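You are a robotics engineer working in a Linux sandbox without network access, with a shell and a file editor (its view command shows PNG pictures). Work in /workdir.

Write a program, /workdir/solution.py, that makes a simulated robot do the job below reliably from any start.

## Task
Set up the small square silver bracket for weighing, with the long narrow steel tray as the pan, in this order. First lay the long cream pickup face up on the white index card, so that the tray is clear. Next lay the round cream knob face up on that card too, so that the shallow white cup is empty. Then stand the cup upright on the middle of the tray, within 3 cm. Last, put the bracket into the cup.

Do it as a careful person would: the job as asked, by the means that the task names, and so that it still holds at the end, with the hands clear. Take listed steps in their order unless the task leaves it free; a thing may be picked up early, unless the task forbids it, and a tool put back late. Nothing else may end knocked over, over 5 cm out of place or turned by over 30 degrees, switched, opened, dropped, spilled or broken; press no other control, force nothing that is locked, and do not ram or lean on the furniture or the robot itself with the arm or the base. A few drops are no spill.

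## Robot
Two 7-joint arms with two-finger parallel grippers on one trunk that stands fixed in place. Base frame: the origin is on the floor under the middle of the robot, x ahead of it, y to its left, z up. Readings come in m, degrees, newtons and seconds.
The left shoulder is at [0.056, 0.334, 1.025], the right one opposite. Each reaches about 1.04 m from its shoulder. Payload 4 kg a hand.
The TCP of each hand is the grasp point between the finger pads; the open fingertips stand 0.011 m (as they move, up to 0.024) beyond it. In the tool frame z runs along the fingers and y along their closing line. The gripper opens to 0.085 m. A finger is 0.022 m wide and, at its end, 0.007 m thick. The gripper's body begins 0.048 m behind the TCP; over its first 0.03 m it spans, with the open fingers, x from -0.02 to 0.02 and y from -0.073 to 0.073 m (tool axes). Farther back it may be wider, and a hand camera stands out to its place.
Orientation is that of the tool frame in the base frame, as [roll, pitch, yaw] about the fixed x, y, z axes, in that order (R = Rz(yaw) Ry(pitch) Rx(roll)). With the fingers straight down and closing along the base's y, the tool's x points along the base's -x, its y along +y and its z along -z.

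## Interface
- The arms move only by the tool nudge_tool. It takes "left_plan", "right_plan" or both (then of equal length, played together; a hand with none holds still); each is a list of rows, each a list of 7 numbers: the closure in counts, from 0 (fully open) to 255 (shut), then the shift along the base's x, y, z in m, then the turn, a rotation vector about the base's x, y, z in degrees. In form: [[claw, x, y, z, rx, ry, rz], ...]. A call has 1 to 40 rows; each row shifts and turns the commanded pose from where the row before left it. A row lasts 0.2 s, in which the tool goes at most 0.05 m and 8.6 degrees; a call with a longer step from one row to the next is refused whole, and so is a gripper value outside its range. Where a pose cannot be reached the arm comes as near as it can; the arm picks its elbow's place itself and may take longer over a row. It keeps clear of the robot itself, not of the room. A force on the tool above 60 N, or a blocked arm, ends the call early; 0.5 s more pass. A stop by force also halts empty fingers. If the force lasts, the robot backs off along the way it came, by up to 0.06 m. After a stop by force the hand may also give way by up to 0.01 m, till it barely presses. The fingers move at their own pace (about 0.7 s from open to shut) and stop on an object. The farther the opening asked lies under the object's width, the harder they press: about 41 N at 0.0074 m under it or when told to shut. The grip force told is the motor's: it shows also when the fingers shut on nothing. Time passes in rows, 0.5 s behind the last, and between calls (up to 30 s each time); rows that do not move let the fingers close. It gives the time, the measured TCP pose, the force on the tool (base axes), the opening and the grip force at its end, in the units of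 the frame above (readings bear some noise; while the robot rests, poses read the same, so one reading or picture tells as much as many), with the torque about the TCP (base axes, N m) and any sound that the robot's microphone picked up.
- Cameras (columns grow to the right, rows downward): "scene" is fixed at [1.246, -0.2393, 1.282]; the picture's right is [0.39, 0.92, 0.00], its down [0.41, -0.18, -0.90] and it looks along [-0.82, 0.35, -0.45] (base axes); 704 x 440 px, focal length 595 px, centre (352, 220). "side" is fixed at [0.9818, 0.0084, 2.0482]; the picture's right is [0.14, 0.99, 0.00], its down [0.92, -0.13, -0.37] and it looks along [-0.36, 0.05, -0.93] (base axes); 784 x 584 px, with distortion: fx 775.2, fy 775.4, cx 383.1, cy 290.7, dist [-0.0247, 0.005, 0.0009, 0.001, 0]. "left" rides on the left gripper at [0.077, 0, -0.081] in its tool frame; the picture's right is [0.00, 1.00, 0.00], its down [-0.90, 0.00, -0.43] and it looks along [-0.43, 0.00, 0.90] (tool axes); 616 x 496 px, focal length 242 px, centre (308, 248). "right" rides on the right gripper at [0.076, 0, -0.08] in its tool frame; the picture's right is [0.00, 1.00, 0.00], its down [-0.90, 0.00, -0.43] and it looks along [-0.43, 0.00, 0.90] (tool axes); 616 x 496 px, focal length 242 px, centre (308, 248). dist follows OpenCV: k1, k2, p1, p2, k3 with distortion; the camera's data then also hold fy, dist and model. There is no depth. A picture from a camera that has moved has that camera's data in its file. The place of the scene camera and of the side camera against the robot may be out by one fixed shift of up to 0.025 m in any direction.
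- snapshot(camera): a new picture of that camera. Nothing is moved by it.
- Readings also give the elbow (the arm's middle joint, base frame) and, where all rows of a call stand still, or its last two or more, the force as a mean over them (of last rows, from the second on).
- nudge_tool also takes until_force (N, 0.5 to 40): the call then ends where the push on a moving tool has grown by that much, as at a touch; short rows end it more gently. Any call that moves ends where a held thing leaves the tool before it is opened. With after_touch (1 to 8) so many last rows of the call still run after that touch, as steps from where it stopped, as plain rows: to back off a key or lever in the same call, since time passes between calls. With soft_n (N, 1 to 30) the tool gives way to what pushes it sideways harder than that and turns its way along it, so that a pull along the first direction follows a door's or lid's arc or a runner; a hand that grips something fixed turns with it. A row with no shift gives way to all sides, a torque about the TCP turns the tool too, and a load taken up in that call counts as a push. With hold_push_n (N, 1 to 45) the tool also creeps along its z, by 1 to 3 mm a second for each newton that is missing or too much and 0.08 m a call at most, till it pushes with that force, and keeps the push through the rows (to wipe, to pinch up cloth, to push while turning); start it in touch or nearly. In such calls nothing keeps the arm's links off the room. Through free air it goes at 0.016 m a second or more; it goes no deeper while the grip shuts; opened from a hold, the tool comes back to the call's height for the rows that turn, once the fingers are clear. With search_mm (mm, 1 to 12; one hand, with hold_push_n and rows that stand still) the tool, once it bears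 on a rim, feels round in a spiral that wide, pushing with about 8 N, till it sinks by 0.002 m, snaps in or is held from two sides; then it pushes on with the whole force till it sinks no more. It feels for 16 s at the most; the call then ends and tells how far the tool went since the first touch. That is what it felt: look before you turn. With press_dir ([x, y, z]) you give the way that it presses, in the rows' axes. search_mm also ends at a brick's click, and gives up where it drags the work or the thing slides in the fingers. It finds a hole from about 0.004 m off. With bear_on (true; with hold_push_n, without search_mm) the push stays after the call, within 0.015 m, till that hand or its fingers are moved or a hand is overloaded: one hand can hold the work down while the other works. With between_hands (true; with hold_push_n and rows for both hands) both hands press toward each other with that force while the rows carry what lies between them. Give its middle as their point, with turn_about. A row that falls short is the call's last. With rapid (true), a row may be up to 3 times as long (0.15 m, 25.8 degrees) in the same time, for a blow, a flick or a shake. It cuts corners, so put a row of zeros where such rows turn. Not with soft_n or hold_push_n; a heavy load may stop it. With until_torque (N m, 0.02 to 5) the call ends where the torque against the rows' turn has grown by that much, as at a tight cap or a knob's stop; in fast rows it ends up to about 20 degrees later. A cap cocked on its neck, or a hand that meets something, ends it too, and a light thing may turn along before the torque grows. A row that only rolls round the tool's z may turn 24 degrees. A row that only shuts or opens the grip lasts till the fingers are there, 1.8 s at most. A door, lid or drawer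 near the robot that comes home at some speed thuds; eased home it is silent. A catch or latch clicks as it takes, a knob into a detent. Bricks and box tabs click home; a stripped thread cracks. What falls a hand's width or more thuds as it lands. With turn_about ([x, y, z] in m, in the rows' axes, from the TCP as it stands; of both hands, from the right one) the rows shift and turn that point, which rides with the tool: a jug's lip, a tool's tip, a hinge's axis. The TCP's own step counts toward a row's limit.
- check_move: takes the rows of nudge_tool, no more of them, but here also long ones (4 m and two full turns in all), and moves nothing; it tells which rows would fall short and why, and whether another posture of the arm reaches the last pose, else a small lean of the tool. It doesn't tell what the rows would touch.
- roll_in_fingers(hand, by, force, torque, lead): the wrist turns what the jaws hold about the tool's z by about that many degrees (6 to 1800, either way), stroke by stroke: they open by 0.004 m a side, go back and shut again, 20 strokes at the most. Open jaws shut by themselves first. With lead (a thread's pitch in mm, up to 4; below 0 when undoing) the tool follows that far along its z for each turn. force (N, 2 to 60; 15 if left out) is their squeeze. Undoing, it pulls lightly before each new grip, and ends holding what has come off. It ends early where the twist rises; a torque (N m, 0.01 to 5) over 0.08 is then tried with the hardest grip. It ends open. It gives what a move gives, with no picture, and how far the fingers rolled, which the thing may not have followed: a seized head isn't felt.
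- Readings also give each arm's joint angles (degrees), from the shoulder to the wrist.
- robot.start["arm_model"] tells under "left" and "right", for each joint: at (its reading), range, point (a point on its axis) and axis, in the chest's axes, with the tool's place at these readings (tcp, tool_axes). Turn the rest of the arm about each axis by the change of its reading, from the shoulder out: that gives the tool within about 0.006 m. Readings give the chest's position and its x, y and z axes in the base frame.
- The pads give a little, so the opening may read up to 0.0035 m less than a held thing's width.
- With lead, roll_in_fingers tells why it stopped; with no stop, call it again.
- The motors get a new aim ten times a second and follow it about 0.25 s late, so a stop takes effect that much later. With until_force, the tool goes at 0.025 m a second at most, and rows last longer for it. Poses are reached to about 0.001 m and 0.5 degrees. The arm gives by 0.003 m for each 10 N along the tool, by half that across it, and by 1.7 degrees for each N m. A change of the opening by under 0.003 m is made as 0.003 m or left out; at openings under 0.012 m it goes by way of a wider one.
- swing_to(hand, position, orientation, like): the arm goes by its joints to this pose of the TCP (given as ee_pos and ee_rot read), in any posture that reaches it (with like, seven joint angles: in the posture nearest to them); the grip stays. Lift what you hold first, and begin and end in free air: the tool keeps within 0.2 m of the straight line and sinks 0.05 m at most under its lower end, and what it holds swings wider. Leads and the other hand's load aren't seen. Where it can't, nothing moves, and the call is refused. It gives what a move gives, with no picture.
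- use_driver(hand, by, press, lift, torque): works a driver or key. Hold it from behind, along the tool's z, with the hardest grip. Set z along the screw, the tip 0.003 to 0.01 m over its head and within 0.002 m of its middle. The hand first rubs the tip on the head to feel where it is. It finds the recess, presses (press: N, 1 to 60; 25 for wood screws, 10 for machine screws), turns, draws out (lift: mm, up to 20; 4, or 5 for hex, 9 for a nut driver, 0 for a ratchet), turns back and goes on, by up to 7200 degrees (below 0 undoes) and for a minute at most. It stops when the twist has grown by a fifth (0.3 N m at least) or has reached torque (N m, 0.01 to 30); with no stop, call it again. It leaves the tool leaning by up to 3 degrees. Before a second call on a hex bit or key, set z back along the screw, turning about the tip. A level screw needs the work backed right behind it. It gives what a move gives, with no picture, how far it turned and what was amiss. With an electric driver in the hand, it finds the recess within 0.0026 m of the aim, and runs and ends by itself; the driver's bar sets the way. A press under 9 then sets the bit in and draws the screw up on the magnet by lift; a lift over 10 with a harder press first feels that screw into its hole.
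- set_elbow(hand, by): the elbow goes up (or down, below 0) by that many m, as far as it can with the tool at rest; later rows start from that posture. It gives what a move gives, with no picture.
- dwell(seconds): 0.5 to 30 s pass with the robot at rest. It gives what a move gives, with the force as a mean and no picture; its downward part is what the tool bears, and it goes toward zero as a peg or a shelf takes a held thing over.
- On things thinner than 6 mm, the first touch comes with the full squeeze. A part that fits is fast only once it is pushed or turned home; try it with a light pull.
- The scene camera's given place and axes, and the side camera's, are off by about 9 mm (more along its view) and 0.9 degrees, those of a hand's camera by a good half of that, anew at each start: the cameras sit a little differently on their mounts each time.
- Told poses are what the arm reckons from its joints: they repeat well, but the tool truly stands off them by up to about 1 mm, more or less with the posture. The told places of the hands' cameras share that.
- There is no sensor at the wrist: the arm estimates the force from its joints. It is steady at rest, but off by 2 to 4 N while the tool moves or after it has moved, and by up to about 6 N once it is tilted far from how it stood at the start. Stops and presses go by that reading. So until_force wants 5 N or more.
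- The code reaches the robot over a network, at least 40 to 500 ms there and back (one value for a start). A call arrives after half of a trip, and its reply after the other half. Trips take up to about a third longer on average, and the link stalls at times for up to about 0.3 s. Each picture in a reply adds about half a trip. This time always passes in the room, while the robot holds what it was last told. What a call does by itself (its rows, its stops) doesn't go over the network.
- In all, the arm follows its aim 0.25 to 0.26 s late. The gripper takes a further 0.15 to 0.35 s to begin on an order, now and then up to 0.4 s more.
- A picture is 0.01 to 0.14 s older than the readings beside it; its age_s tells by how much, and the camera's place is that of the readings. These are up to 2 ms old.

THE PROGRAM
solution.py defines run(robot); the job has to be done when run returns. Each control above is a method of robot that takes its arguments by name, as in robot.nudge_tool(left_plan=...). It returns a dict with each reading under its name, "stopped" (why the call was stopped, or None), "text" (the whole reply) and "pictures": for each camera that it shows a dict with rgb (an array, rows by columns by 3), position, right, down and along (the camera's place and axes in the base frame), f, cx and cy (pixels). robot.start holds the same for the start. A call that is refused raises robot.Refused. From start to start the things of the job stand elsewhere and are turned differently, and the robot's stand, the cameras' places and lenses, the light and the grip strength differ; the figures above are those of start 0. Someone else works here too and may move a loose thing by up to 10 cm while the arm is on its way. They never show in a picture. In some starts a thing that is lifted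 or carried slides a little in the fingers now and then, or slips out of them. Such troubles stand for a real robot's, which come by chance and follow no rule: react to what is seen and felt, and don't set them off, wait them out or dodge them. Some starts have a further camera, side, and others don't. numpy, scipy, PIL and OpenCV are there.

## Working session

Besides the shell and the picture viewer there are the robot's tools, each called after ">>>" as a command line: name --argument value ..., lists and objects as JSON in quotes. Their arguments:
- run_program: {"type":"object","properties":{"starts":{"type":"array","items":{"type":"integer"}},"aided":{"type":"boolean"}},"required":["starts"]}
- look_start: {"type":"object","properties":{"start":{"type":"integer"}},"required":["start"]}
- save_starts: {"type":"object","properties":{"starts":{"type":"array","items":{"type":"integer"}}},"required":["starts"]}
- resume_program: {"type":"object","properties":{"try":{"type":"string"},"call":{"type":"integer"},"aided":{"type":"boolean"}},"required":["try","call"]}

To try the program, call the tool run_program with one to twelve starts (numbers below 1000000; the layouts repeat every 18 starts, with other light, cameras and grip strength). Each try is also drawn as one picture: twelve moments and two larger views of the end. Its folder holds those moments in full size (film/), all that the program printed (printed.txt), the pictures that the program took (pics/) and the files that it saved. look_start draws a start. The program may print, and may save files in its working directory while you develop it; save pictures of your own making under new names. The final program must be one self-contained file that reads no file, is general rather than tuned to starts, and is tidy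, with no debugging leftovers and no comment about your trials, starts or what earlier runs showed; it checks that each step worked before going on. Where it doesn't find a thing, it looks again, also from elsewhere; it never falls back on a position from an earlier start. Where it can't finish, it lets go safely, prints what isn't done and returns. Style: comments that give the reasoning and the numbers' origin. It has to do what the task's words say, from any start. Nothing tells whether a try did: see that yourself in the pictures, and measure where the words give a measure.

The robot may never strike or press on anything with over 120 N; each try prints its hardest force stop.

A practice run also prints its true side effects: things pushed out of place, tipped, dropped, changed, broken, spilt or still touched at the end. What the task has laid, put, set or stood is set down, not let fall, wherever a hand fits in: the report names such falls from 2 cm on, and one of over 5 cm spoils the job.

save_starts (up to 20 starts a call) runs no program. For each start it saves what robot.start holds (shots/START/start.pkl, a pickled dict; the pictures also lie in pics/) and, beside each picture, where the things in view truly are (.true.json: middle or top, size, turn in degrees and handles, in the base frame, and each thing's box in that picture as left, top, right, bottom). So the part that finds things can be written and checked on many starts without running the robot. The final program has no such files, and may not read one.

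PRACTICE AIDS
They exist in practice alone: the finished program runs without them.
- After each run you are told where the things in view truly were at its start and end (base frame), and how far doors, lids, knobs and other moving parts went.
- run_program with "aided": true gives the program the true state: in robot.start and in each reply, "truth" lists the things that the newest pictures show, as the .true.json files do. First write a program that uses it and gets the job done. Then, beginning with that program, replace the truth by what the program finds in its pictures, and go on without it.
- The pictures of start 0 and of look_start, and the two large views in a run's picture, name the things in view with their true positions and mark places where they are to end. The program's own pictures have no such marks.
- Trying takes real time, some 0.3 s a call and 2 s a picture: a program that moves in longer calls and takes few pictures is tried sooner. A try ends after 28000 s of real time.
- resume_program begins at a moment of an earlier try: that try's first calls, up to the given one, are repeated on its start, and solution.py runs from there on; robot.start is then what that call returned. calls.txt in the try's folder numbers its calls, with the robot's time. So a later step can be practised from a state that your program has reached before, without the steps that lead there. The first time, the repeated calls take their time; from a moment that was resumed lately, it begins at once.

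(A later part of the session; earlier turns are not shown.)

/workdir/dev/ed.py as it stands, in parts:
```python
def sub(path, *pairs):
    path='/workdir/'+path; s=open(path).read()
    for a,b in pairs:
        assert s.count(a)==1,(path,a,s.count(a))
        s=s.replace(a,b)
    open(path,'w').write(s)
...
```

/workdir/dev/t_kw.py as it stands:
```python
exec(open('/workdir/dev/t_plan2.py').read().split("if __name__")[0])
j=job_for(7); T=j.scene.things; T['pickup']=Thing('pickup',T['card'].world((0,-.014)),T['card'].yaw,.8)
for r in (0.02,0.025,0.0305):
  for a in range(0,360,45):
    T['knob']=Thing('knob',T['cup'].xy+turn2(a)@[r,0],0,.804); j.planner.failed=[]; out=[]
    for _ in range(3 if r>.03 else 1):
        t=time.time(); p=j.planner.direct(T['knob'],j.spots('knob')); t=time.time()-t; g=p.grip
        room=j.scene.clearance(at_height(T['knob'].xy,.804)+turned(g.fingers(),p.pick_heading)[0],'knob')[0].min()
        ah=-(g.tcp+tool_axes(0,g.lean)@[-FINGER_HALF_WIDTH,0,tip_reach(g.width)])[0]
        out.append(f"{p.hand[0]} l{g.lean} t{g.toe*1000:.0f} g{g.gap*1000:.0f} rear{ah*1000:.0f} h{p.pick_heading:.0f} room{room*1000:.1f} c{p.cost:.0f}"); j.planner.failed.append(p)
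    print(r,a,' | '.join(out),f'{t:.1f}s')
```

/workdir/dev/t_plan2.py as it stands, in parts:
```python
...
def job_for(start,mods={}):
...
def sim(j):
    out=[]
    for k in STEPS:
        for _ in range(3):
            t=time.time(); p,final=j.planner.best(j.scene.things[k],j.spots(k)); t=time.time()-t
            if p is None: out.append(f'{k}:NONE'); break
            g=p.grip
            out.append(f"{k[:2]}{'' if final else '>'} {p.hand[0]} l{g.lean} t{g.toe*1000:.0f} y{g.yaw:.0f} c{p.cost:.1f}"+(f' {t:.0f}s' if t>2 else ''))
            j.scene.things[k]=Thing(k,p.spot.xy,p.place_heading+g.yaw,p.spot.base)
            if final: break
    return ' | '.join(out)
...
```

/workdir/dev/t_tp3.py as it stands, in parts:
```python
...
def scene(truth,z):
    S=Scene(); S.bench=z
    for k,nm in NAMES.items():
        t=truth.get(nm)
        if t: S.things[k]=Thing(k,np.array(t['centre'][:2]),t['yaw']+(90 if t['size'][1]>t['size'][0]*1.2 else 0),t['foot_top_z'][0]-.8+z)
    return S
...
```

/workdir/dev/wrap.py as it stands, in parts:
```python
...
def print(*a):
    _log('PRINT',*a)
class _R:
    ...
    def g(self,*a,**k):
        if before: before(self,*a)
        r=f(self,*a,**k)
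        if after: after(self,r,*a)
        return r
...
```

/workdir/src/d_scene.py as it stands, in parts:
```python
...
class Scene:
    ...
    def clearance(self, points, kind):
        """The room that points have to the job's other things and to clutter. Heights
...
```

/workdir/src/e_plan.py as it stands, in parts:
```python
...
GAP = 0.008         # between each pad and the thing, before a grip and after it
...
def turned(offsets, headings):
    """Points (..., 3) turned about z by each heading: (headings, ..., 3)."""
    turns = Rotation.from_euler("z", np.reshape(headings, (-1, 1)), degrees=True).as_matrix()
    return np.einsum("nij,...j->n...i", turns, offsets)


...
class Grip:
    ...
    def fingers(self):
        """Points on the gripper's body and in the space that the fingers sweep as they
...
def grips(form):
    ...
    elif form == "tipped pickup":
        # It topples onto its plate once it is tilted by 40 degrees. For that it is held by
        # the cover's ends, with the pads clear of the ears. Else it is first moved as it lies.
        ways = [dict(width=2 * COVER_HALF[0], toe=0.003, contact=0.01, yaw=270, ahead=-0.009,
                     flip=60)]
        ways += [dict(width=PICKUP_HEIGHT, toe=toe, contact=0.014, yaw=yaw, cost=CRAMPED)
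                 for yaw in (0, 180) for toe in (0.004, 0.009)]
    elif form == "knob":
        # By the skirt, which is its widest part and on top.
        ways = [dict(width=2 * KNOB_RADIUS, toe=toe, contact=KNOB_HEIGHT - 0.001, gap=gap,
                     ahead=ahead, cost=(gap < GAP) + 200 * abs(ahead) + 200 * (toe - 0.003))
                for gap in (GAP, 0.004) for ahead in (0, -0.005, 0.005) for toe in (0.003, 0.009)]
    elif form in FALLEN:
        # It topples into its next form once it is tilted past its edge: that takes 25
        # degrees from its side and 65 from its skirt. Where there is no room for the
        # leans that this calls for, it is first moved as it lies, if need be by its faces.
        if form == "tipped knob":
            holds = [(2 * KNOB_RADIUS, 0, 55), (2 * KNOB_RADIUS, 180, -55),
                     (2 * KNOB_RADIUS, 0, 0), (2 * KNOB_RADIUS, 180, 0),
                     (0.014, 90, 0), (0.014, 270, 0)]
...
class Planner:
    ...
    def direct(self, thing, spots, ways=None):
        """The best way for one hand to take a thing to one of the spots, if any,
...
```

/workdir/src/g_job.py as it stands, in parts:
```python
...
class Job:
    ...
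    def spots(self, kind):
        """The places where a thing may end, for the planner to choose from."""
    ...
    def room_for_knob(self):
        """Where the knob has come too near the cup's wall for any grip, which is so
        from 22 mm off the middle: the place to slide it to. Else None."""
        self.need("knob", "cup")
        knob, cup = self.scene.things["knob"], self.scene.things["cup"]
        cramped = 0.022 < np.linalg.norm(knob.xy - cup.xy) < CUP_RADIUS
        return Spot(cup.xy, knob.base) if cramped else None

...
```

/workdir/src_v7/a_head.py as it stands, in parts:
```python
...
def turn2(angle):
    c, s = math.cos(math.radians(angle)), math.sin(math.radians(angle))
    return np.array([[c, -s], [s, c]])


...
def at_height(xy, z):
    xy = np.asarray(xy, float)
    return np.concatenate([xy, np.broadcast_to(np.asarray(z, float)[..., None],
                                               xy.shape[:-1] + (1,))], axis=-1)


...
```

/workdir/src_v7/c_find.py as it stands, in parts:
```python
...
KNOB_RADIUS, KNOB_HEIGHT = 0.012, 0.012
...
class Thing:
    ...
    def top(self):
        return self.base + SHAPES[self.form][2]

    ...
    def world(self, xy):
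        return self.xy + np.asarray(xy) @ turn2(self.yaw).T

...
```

```bash
cd /workdir && grep -n "KNOB_\|CUP_" src/c_find.py | head -30; cat dev/ed.py; python3 - <<'E'
p='src/e_plan.py'; s=open(p).read()
old='''        # By the skirt, which is its widest part and on top.
        ways = [dict(width=2 * KNOB_RADIUS, toe=toe, contact=KNOB_HEIGHT - 0.001, gap=gap,
                     ahead=ahead, cost=(gap < GAP) + 200 * abs(ahead) + 200 * (toe - 0.003))
'''
new='''        # By the skirt, which is its widest part and on top. With the mere tips, which are
        # thin enough for a tight place, it is easily squeezed out, so that comes last.
        ways = [dict(width=2 * KNOB_RADIUS, toe=toe, contact=KNOB_HEIGHT - 0.001, gap=gap,
                     ahead=ahead, cost=(gap < GAP) + 200 * abs(ahead) + 5 * (toe > 0.003))
'''
assert old in s; open(p,'w').write(s.replace(old,new))
E
sed -i 's/t{g.toe\*1000:.0f} y/t{g.toe*1000:.0f} g{g.gap*1000:.0f} y/' dev/t_plan2.py; python3 dev/t_plan2.py 2>&1 | cut -d'|' -f1,2,3 | tail -30; python3 dev/t_kw.py
```

```text
6:CUP_RADIUS, CUP_HEIGHT, CUP_FLOOR, CUP_WALL = 0.0455, 0.030, 0.004, 0.003
8:KNOB_RADIUS, KNOB_HEIGHT = 0.012, 0.012
19:          "cup": (CUP_RADIUS, CUP_RADIUS, CUP_HEIGHT),
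22:          "knob": (KNOB_RADIUS, KNOB_RADIUS, KNOB_HEIGHT),
23:          "upturned knob": (KNOB_RADIUS, KNOB_RADIUS, KNOB_HEIGHT),
24:          "tipped knob": (KNOB_RADIUS, KNOB_RADIUS, 2 * KNOB_RADIUS),
74:        wall = {"tray": TRAY_WALL, "cup": CUP_WALL}.get(self.kind)
160:    "cup": outline(arc(CUP_RADIUS + 0.0004, CUP_HEIGHT, 1, 0.5),
161:                   arc(CUP_RADIUS - CUP_WALL, CUP_HEIGHT, -0.7)),
177:    "knob": outline(arc(KNOB_RADIUS, KNOB_HEIGHT, 0.5, 0.3), arc(0.0084, KNOB_HEIGHT, -1),
178:                    arc(0.0048, KNOB_HEIGHT, 0.5), arc(0.002, KNOB_HEIGHT, -0.3)),
179:    "upturned knob": outline(arc(KNOB_RADIUS, 0.001, 1, 0.0), arc(0.0083, KNOB_HEIGHT, 1, 0.7)),
183:                           hoop(-0.006, 0.0083, 1), hoop(0.0042, KNOB_RADIUS, 1),
184:                           hoop(0.006, 0.0095, -1, 1.0), hoop(0.006, KNOB_RADIUS, 0.6, lower=True)),
def sub(path, *pairs):
    path='/workdir/'+path; s=open(path).read()
    for a,b in pairs:
        assert s.count(a)==1,(path,a,s.count(a))
        s=s.replace(a,b)
    open(path,'w').write(s)
def between(path,a,b):
    s=open('/workdir/'+path).read(); i=s.index(a); return s[i:s.index(b,i)]
0 pi r l10 t5 g8 y90 c4.0 | kn l l15 t3 g8 y0 c1.5 | cu l l0 t11 g8 y0 c0.0 
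1 pi r l20 t4 g8 y0 c2.4 | kn l l20 t3 g4 y0 c3.3 | cu l l0 t11 g8 y0 c0.0 
2 pi r l0 t4 g8 y0 c0.9 | kn r l25 t3 g4 y0 c3.9 | cu l l5 t11 g8 y0 c0.1 
3 pi r l15 t4 g8 y0 c1.5 | kn l l10 t3 g8 y0 c1.1 | cu l l0 t11 g8 y0 c0.0 
4 pi r l5 t4 g8 y0 c1.3 | kn l l10 t3 g8 y0 c1.1 | cu l l0 t11 g8 y0 c0.0 
5 pi r l25 t5 g8 y90 c5.3 | kn l l15 t3 g8 y0 c1.5 | cu l l0 t11 g8 y0 c0.0 
6 pi r l20 t4 g4 y0 c3.1 | kn l l20 t3 g4 y0 c3.3 | cu l l0 t11 g8 y0 c0.0 
7 pi r l15 t4 g8 y0 c1.6 | kn l l15 t3 g8 y0 c1.6 | cu l l0 t11 g8 y0 c0.0 
8 pi r l20 t5 g8 y90 c4.0 | kn l l25 t3 g4 y0 c3.5 | cu l l10 t11 g8 y0 c0.3 
9 pi r l5 t4 g4 y0 c2.1 | kn l l25 t3 g4 y0 c4.3 2s | cu l l5 t11 g8 y0 c0.1 
10 pi r l15 t4 g8 y0 c1.3 | kn l l15 t3 g8 y0 c1.7 | cu l l0 t11 g8 y0 c0.0 
11 pi r l0 t4 g8 y0 c0.8 | kn l l20 t3 g4 y0 c3.3 | cu l l0 t11 g8 y0 c0.0 
12 pi r l15 t4 g8 y0 c1.8 | kn r l15 t3 g8 y0 c1.3 | cu l l0 t11 g8 y0 c0.1 
13 pi r l10 t5 g8 y90 c4.0 | kn l l5 t3 g8 y0 c0.7 | cu l l0 t11 g8 y0 c0.0 
14 pi r l15 t4 g8 y0 c1.8 | kn l l20 t3 g4 y0 c3.3 | cu l l5 t11 g8 y0 c0.1 
15 pi r l20 t5 g8 y90 c4.1 | kn l l15 t3 g8 y0 c1.5 | cu l l0 t11 g8 y0 c0.0 
16 pi r l0 t9 g8 y0 c3.9 | kn l l5 t3 g8 y0 c0.7 | cu l l0 t11 g8 y0 c0.0 
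17 pi l l20 t5 g8 y90 c4.8 | kn l l25 t3 g4 y0 c3.2 | cu l l0 t11 g8 y0 c0.0 
0.7353482220240386 0.30950161550466904
8 ['tray', 'pickup'] pi r l35 t5 g8 y90 c6.4 | kn l l25 t3 g4 y0 c3.5 | cu l l25 t11 g8 y0 c1.6 
8 ['card'] pi r l20 t5 g8 y90 c6.3 | kn> l l25 t3 g4 y0 c3.0 6s | kn r l25 t3 g8 y0 c4.0 
8 ['cup', 'knob'] pi r l20 t5 g8 y90 c4.0 | kn l l25 t3 g4 y0 c3.5 | cu l l20 t11 g8 y0 c1.4 
8 ['bracket'] pi r l20 t5 g8 y90 c4.0 | kn l l25 t3 g4 y0 c3.5 | cu l l10 t11 g8 y0 c0.3 
17 ['tray', 'pickup'] pi l l20 t5 g8 y90 c4.8 | kn l l25 t3 g4 y0 c3.2 | cu l l15 t11 g8 y0 c0.6 
17 ['card'] pi l l35 t5 g8 y90 c8.2 | kn> l l15 t3 g8 y0 c1.1 5s | kn r l20 t3 g8 y0 c3.4 
17 ['cup', 'knob'] pi l l20 t5 g8 y90 c4.8 | kn l l25 t3 g4 y0 c3.2 | cu l l15 t11 g8 y0 c0.6 
17 ['bracket'] pi l l20 t5 g8 y90 c4.8 | kn l l25 t3 g4 y0 c3.2 | cu l l0 t11 g8 y0 c0.0 
0.02 0 l l20 t3 g4 rear9 h0 room3.1 c4 0.3s
0.02 45 l l20 t3 g4 rear9 h47 room2.9 c4 0.3s
0.02 90 l l20 t3 g4 rear9 h92 room2.7 c4 0.3s
0.02 135 l l20 t3 g4 rear14 h122 room3.5 c6 0.5s
0.02 180 l l20 t9 g4 rear2 h0 room2.2 c8 0.7s
0.02 225 l l20 t3 g4 rear14 h-121 room3.3 c6 0.5s
0.02 270 l l20 t3 g4 rear9 h-92 room2.9 c4 0.3s
0.02 315 l l20 t3 g4 rear9 h-46 room3.0 c4 0.3s
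0.025 0 l l25 t3 g4 rear12 h0 room2.0 c5 0.5s
0.025 45 l l20 t3 g4 rear14 h47 room2.7 c5 0.4s
0.025 90 l l20 t3 g4 rear14 h93 room2.5 c6 0.4s
0.025 135 l l20 t3 g4 rear14 h122 room0.1 c18 0.6s
0.025 180 l l20 t9 g4 rear-3 h0 room2.2 c9 0.6s
0.025 225 l l15 t9 g4 rear-2 h44 room2.1 c10 0.6s
0.025 270 l l20 t3 g4 rear14 h-92 room2.7 c6 0.5s
0.025 315 l l20 t3 g4 rear14 h-46 room2.9 c5 0.5s
0.0305 0 l l20 t3 g8 rear9 h0 room-1.5 c27 | l l30 t3 g8 rear5 h-30 room-1.5 c28 | l l20 t3 g8 rear9 h30 room-1.3 c28 0.7s
0.0305 45 l l20 t3 g8 rear9 h2 room-1.5 c27 | l l30 t3 g8 rear5 h-28 room-0.9 c28 | l l20 t3 g8 rear9 h32 room-1.5 c28 0.7s
0.0305 90 l l20 t3 g8 rear9 h3 room-1.4 c27 | l l30 t3 g8 rear5 h-27 room-1.4 c28 | l l20 t3 g8 rear9 h33 room-1.4 c28 0.7s
0.0305 135 l l20 t3 g8 rear9 h2 room-1.2 c27 | l l30 t3 g8 rear5 h-28 room-1.4 c28 | l l20 t3 g8 rear9 h32 room-1.0 c28 0.6s
0.0305 180 l l20 t3 g8 rear9 h0 room-1.5 c27 | l l30 t3 g8 rear5 h-30 room-1.5 c28 | l l20 t3 g8 rear9 h30 room-1.3 c28 0.6s
0.0305 225 l l20 t3 g8 rear9 h-2 room-1.2 c27 | l l30 t3 g8 rear5 h-32 room-1.5 c28 | l l20 t3 g8 rear9 h28 room-1.4 c28 0.6s
0.0305 270 l l20 t3 g8 rear9 h-3 room-1.5 c27 | l l30 t3 g8 rear5 h-33 room-1.4 c28 | l l20 t3 g8 rear9 h27 room-1.3 c28 0.6s
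0.0305 315 l l20 t3 g8 rear9 h-2 room-1.4 c27 | l l30 t3 g8 rear5 h-32 room-1.4 c28 | l l20 t3 g8 rear9 h28 room-1.3 c28 0.6s
```

```bash
cd /workdir && python3 - <<'E'
exec(open('dev/ed.py').read())
sub('src/e_plan.py',('''        # By the skirt, which is its widest part and on top. With the mere tips, which are
        # thin enough for a tight place, it is easily squeezed out, so that comes last.
        ways = [dict(width=2 * KNOB_RADIUS, toe=toe, contact=KNOB_HEIGHT - 0.001, gap=gap,
                     ahead=ahead, cost=(gap < GAP) + 200 * abs(ahead) + 5 * (toe > 0.003))
                for gap in (GAP, 0.004) for ahead in (0, -0.005, 0.005) for toe in (0.003, 0.009)]
''','''        # By the skirt, which is its widest part and on top. The fingers go well down,
        # as the mere tips would squeeze it out.
        ways = [dict(width=2 * KNOB_RADIUS, toe=0.003, contact=KNOB_HEIGHT - 0.001, gap=gap,
                     ahead=ahead, cost=(gap < GAP) + 200 * abs(ahead))
                for gap in (GAP, 0.004) for ahead in (0, -0.005, 0.005)]
'''))
E
cat > dev/t_kw2.py <<'E'
exec(open('/workdir/dev/t_plan2.py').read().split("if __name__")[0])
for L in (4,7,9,17,8,2):
  j=job_for(L); T=j.scene.things; T['pickup']=Thing('pickup',T['card'].world((0,-.014)),T['card'].yaw,.8)
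  print(L,'start off',np.linalg.norm(T['knob'].xy-T['cup'].xy).round(4))
  for r in (0.005,0.01,0.014,0.018,0.022):
    out=[]
    for a in range(0,360,45):
      T['knob']=Thing('knob',T['cup'].xy+turn2(a)@[r,0],0,.804); j.planner.failed=[]
      p=j.planner.direct(T['knob'],j.spots('knob')); g=p.grip
      room=j.scene.clearance(at_height(T['knob'].xy,.804)+turned(g.fingers(),p.pick_heading)[0],'knob')[0].min()
      out.append(f"{room*1000:.1f}/c{p.cost:.0f}")
    print('  ',r,' '.join(out))
E
python3 dev/t_kw2.py
```

```text
4 start off 0.0
   0.005 3.5/c2 3.4/c2 3.4/c2 2.5/c2 2.4/c2 2.4/c2 3.4/c2 3.4/c2
   0.01 4.5/c2 4.5/c2 4.5/c2 3.3/c3 2.4/c3 3.4/c3 3.4/c2 4.4/c2
   0.014 4.1/c2 4.1/c2 4.0/c2 4.0/c3 3.4/c4 4.2/c3 3.8/c2 3.9/c2
   0.018 4.0/c3 3.9/c3 3.8/c3 3.9/c5 1.0/c16 2.2/c4 3.6/c3 3.7/c3
   0.022 2.4/c4 2.2/c4 2.0/c4 1.0/c17 -1.1/c26 2.1/c5 4.0/c4 4.2/c4
7 start off 0.0
   0.005 3.0/c3 3.0/c3 3.0/c3 2.4/c3 2.4/c3 2.5/c3 3.0/c3 3.0/c3
   0.01 4.2/c2 4.1/c3 4.1/c3 3.4/c4 2.4/c4 3.3/c4 4.2/c3 4.2/c3
   0.014 4.2/c2 4.0/c3 3.9/c3 5.0/c4 3.4/c5 4.9/c4 4.0/c3 4.1/c3
   0.018 4.7/c3 4.5/c3 4.4/c4 2.1/c4 0.2/c16 4.3/c6 4.5/c4 4.6/c3
   0.022 2.5/c4 2.0/c4 4.0/c5 2.1/c6 -1.4/c27 1.9/c18 2.0/c5 2.2/c4
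9 start off 0.0
   0.005 2.7/c5 2.7/c5 5.2/c6 4.5/c6 4.5/c6 2.3/c6 2.2/c5 2.6/c5
   0.01 3.5/c5 3.6/c5 4.9/c6 0.1/c18 0.0/c18 2.4/c7 2.7/c5 3.4/c5
   0.014 2.0/c5 2.2/c5 2.2/c6 0.3/c19 0.2/c19 0.1/c19 4.1/c6 4.6/c6
   0.018 1.4/c18 2.1/c18 2.2/c19 -0.9/c29 -1.4/c29 -1.4/c29 0.7/c18 1.2/c18
   0.022 2.0/c19 2.3/c19 2.4/c20 -1.4/c29 -1.4/c29 -1.4/c29 -1.4/c29 -1.3/c29
17 start off 0.0
   0.005 2.7/c3 2.7/c3 2.2/c3 3.4/c4 2.1/c4 2.7/c4 2.7/c3 2.7/c3
   0.01 3.6/c3 3.5/c3 2.6/c3 2.3/c5 1.3/c16 1.3/c16 3.7/c3 3.7/c3
   0.014 3.5/c3 3.3/c3 2.5/c3 1.5/c16 1.5/c17 0.6/c16 3.7/c3 3.6/c3
   0.018 4.0/c4 3.8/c4 3.0/c4 0.9/c17 -1.4/c27 0.0/c17 4.3/c4 4.2/c4
   0.022 4.6/c5 4.2/c5 3.2/c5 0.6/c19 -1.5/c27 -1.4/c27 5.1/c5 4.9/c5
8 start off 0.0
   0.005 3.0/c5 3.0/c5 3.1/c6 2.2/c6 2.3/c6 2.3/c6 3.0/c6 3.0/c5
   0.01 4.3/c5 4.2/c5 5.8/c6 2.2/c6 2.3/c6 2.3/c6 5.7/c6 4.3/c5
   0.014 2.8/c5 2.6/c5 3.6/c6 0.1/c18 0.2/c18 0.2/c18 3.5/c6 2.7/c5
   0.018 2.1/c6 3.3/c6 3.8/c7 -1.5/c29 -1.2/c29 -1.4/c29 3.7/c7 2.1/c6
   0.022 2.9/c7 2.7/c7 0.4/c20 -1.4/c29 -1.3/c29 -1.3/c29 0.3/c20 2.8/c7
2 start off 0.0
   0.005 4.5/c4 2.9/c3 4.1/c4 2.6/c5 3.0/c5 2.1/c4 2.8/c5 2.1/c5
   0.01 3.6/c4 3.9/c3 2.7/c4 2.4/c7 0.0/c18 2.3/c6 3.6/c5 3.5/c5
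   0.014 2.4/c4 2.9/c3 3.2/c5 0.1/c19 0.1/c19 2.9/c7 2.1/c5 2.1/c5
   0.018 4.1/c6 3.5/c4 3.2/c6 -1.4/c27 -1.5/c27 -1.2/c27 2.1/c18 1.4/c18
   0.022 0.6/c19 3.0/c6 -1.5/c28 -1.5/c27 -1.5/c27 -1.2/c27 -1.4/c27 -1.3/c27
```

```bash
cd /workdir && python3 - <<'E'
exec(open('dev/ed.py').read())
sub('src/g_job.py',('''        """Where the knob has come too near the cup's wall for any grip, which is so
        from 22 mm off the middle: the place to slide it to. Else None."""''','''        """Where the knob has come too near the cup's wall for leaning fingers, which
        may be so from 15 mm off the middle: the place to slide it to. Else None."""'''),
('cramped = 0.022 <','cramped = 0.015 <'))
E
awk 'length>100' src/*.py; cat dev/build.py; python3 dev/build.py; python3 -c "import ast;ast.parse(open('solution.py').read())"; wc -l solution.py; grep -n "open(\|pickle\|truth\|_log" solution.py; rm -rf src_v8; cp -r src src_v8; cat src/b_view.py
```

```text
import glob,sys
s=''.join(open(f).read() for f in sorted(glob.glob('/workdir/src/*.py')))
for a in sys.argv[1:]: s+=open(f'/workdir/dev/{ {"dev":"wrap"}.get(a,a)}.py').read()
compile(s,'solution.py','exec'); open('/workdir/solution.py','w').write(s)
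1624 solution.py
# ------------------------------------------------------------------ pictures

class View:
    """A hand camera's picture, with the place that it was taken from."""

    def __init__(self, hand, picture, tcp, axes, opening):
        self.hand, self.tcp, self.axes, self.opening = hand, tcp, axes, opening
        self.rgb = np.ascontiguousarray(picture["rgb"])
        # Brightness, cream tint, and where the picture is burnt out all around. On
        # a log scale, so that an edge is as strong in shade as in light.
        logs = np.log(self.rgb.astype(np.float32) + 20)
        light = logs @ np.float32([0.3, 0.59, 0.11])
        burnt = shrink(blur(light, 0.7) > np.percentile(light, 99.5) - 0.05, 1)
        self.tones = np.dstack([light, logs[..., 0] - logs[..., 2], burnt]).astype(np.float32)
        self.f = picture["f"]
        # OpenCV counts from the first pixel's middle, the camera from its corner.
        self.centre = np.array([picture["cx"], picture["cy"]]) - 0.5
        self.told_eye = np.array(picture["position"], float)
        self.told_frame = np.array([picture[k] for k in ("right", "down", "along")], float).T
        self.correct(np.zeros(6))

    def placed(self, mount):
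        """The camera's place and axes, given its mount's error: a shift and a
        turn (radians), both in the camera's own axes."""
        return (self.told_eye + self.told_frame @ mount[:3],
                self.told_frame @ cv2.Rodrigues(np.array(mount[3:]))[0])

    def correct(self, mount):
        self.eye, self.frame = self.placed(mount)
        self.open_sight = np.ones(self.rgb.shape[:2], np.uint8)     # 0 where the sight is blocked
        self._hide_gripper()

    def pixels(self, points):
        local = (points - self.eye) @ self.frame
        return self.centre + self.f * local[..., :2] / np.maximum(local[..., 2:], 1e-3)

    def _hide(self, corners):
        outline = np.clip(self.pixels(corners), -5000, 5000).astype(np.int32)
        cv2.fillConvexPoly(self.open_sight, cv2.convexHull(outline), 0)

    def _hide_gripper(self):
        tip, gap = tip_reach(self.opening), self.opening / 2
        # Cross-sections (z, inner y, outer y, half width) from a fingertip back
        # to the gripper's body, 1 to 2 mm larger than the parts.
        cuts = [(tip + 0.002, gap - 0.001, gap + 0.010, 0.012),
                (tip - 0.018, gap - 0.001, gap + 0.016, 0.013),
                (tip - 0.040, gap - 0.002, gap + 0.030, 0.018),
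                (-0.050, 0.0, 0.075, 0.022), (-0.075, 0.0, 0.075, 0.040)]
        for sign, pair in itertools.product((1, -1), zip(cuts, cuts[1:])):
            corners = np.array([(x, sign * y, z) for z, inner, outer, half in pair
                                for y in (inner, outer) for x in (half, -half)])
            self._hide(self.tcp + corners @ self.axes.T)

    def behind(self, things):
        """A copy in which all that these things cover counts as out of sight."""
        view = copy.copy(self)
        view.open_sight = self.open_sight.copy()
        for thing in things:
            view._hide(thing.hull(0.003))
        return view

    def from_above(self, grid, z, image):
        """A layer of the picture redrawn on a level grid at height z, and where it is valid."""
        uv = self.pixels(at_height(grid.points, z)).astype(np.float32)
        return (cv2.remap(image, uv, None, cv2.INTER_LINEAR, borderMode=cv2.BORDER_REPLICATE),
                cv2.remap(self.open_sight, uv, None, cv2.INTER_NEAREST) > 0)


class Grid:
    """A level raster around a point; rows run along x and columns along y."""

    def __init__(self, middle, half_size, cell):
        self.cell = cell
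        half = np.ceil(np.broadcast_to(half_size, 2) / cell).astype(int)
        self.origin = np.asarray(middle, float) - half * cell
        self.shape = tuple(2 * half + 1)
        self.points = self.place(np.moveaxis(np.indices(self.shape), 0, -1))

    def place(self, index):
        return self.origin + np.asarray(index) * self.cell


def blur(image, sigma):
    return cv2.GaussianBlur(image, (0, 0), sigma)


def shrink(mask, cells):
    return cv2.erode(mask.astype(np.uint8), np.ones((2 * cells + 1,) * 2, np.uint8),
                     borderValue=0) > 0


# ------------------------------------------------------------------ calibration

# The stretch in front of the robot that the hands can see and, in part, reach.
BENCH_MIDDLE, BENCH_HALF_SIZE = (0.72, 0.0), (0.32, 0.62)


def texture(view, grid, z):
    """Fine detail of the plane at height z, whatever the exposure."""
    image, valid = view.from_above(grid, z, view.tones[..., 0])
    return blur(image, 1.0) - blur(image, 4.0), valid


def rough_bench_height(views):
    """The height at which the redrawn pictures agree best. The cells are as
    coarse as the cameras' errors, so that those do not matter yet."""
    grid = Grid(BENCH_MIDDLE, BENCH_HALF_SIZE, 0.006)

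    def agreement(z):
        layers = np.array([np.clip(detail, -0.1, 0.1) * shrink(valid, 3)
                           for detail, valid in (texture(v, grid, z) for v in views)])
        return (layers.sum(0) ** 2).sum() / (layers ** 2).sum()

    # The bench lies somewhere under the fingertips of the lowest view.
    lowest = min(v.tcp[2] for v in views)
    return max(np.arange(lowest - 0.45, lowest - 0.04, 0.008), key=agreement)


def matched_spots(views, z, cell, search):
    """Spots of the bench seen in two views: (first, second, ray, ray) for each
    pair of views, with the rays in the cameras' axes."""
    grid, patch = Grid(BENCH_MIDDLE, BENCH_HALF_SIZE, cell), 8
    layers = [texture(v, grid, z) for v in views]
    usable = [shrink(valid, patch + search) for _, valid in layers]
    pairs = []
    for i, first in enumerate(views):
        corners = cv2.goodFeaturesToTrack(layers[i][0], 150, 1e-4, 12, blockSize=7,
                                          mask=usable[i].astype(np.uint8))
        corners = [] if corners is None else corners[:, 0, ::-1].astype(int)
        for j in range(i + 1, len(views)):
            found = []
            for r, c in corners:
                if not usable[j][r, c]:
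                    continue
                wide = patch + search
                fit = cv2.matchTemplate(
                    layers[j][0][r - wide:r + wide + 1, c - wide:c + wide + 1],
                    layers[i][0][r - patch:r + patch + 1, c - patch:c + patch + 1],
                    cv2.TM_CCOEFF_NORMED)
                a, b = np.unravel_index(fit.argmax(), fit.shape)
                if fit[a, b] > 0.6 and 0 < a < 2 * search and 0 < b < 2 * search:
                    found.append([(r, c), (r - search + a + summit(fit[a - 1:a + 2, b]),
                                           c - search + b + summit(fit[a, b - 1:b + 2]))])
            if found:
                spots = at_height(grid.place(found), z)
                pairs.append((first, views[j], (spots[:, 0] - first.eye) @ first.frame,
                              (spots[:, 1] - views[j].eye) @ views[j].frame))
    return pairs


def summit(three):
    """Offset of the top of the parabola through three samples."""
    return 0.5 * (three[2] - three[0]) / max(2 * three[1] - three[0] - three[2], 1e-9)


def calibrate(views, bench=None):
    """Each hand camera's mount error and, unless it is given, the bench's height:
    the values with which rays to one spot from different poses meet on one level
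    plane. Returns them with the number of spots that agree to 1 mm."""
    for view in views:
        view.correct(np.zeros(6))
    guess = np.zeros(12) if bench else np.append(np.zeros(12), rough_bench_height(views))
    # The mounts are known to about 5 mm and 0.5 degrees.
    spread = np.tile([0.005] * 3 + [math.radians(0.5)] * 3, 2)

    def mounts(values):
        return dict(zip(HANDS, values[:12].reshape(2, 6)))

    def height(values):
        return bench or values[12]

    def gaps(values, pairs):
        placed = {view: view.placed(mounts(values)[view.hand]) for view in views}

        def landing(view, rays):
            eye, frame = placed[view]
            rays = rays @ frame.T
            return eye[:2] + rays[:, :2] * (height(values) - eye[2]) / rays[:, 2:]

        return np.concatenate([landing(a, ray_a) - landing(b, ray_b)
                               for a, b, ray_a, ray_b in pairs])

    # Coarse to fine. The Cauchy loss sheds spots that lie above the bench or
    # have been moved between two pictures.
    for cell, search, scatter in ((0.003, 10, 0.003), (0.0015, 4, 0.001), (0.0012, 3, 0.0004)):
        pairs = matched_spots(views, height(guess), cell, search)
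        if not pairs:
            return mounts(guess), height(guess), 0
        guess = least_squares(
            lambda values: np.append(gaps(values, pairs) / scatter, 0.5 * values[:12] / spread),
            guess, loss="cauchy", x_scale=0.005, max_nfev=40).x
        for view in views:
            view.correct(mounts(guess)[view.hand])
    agreeing = int((np.linalg.norm(gaps(guess, pairs), axis=1) < 0.001).sum())
    return mounts(guess), height(guess), agreeing
```

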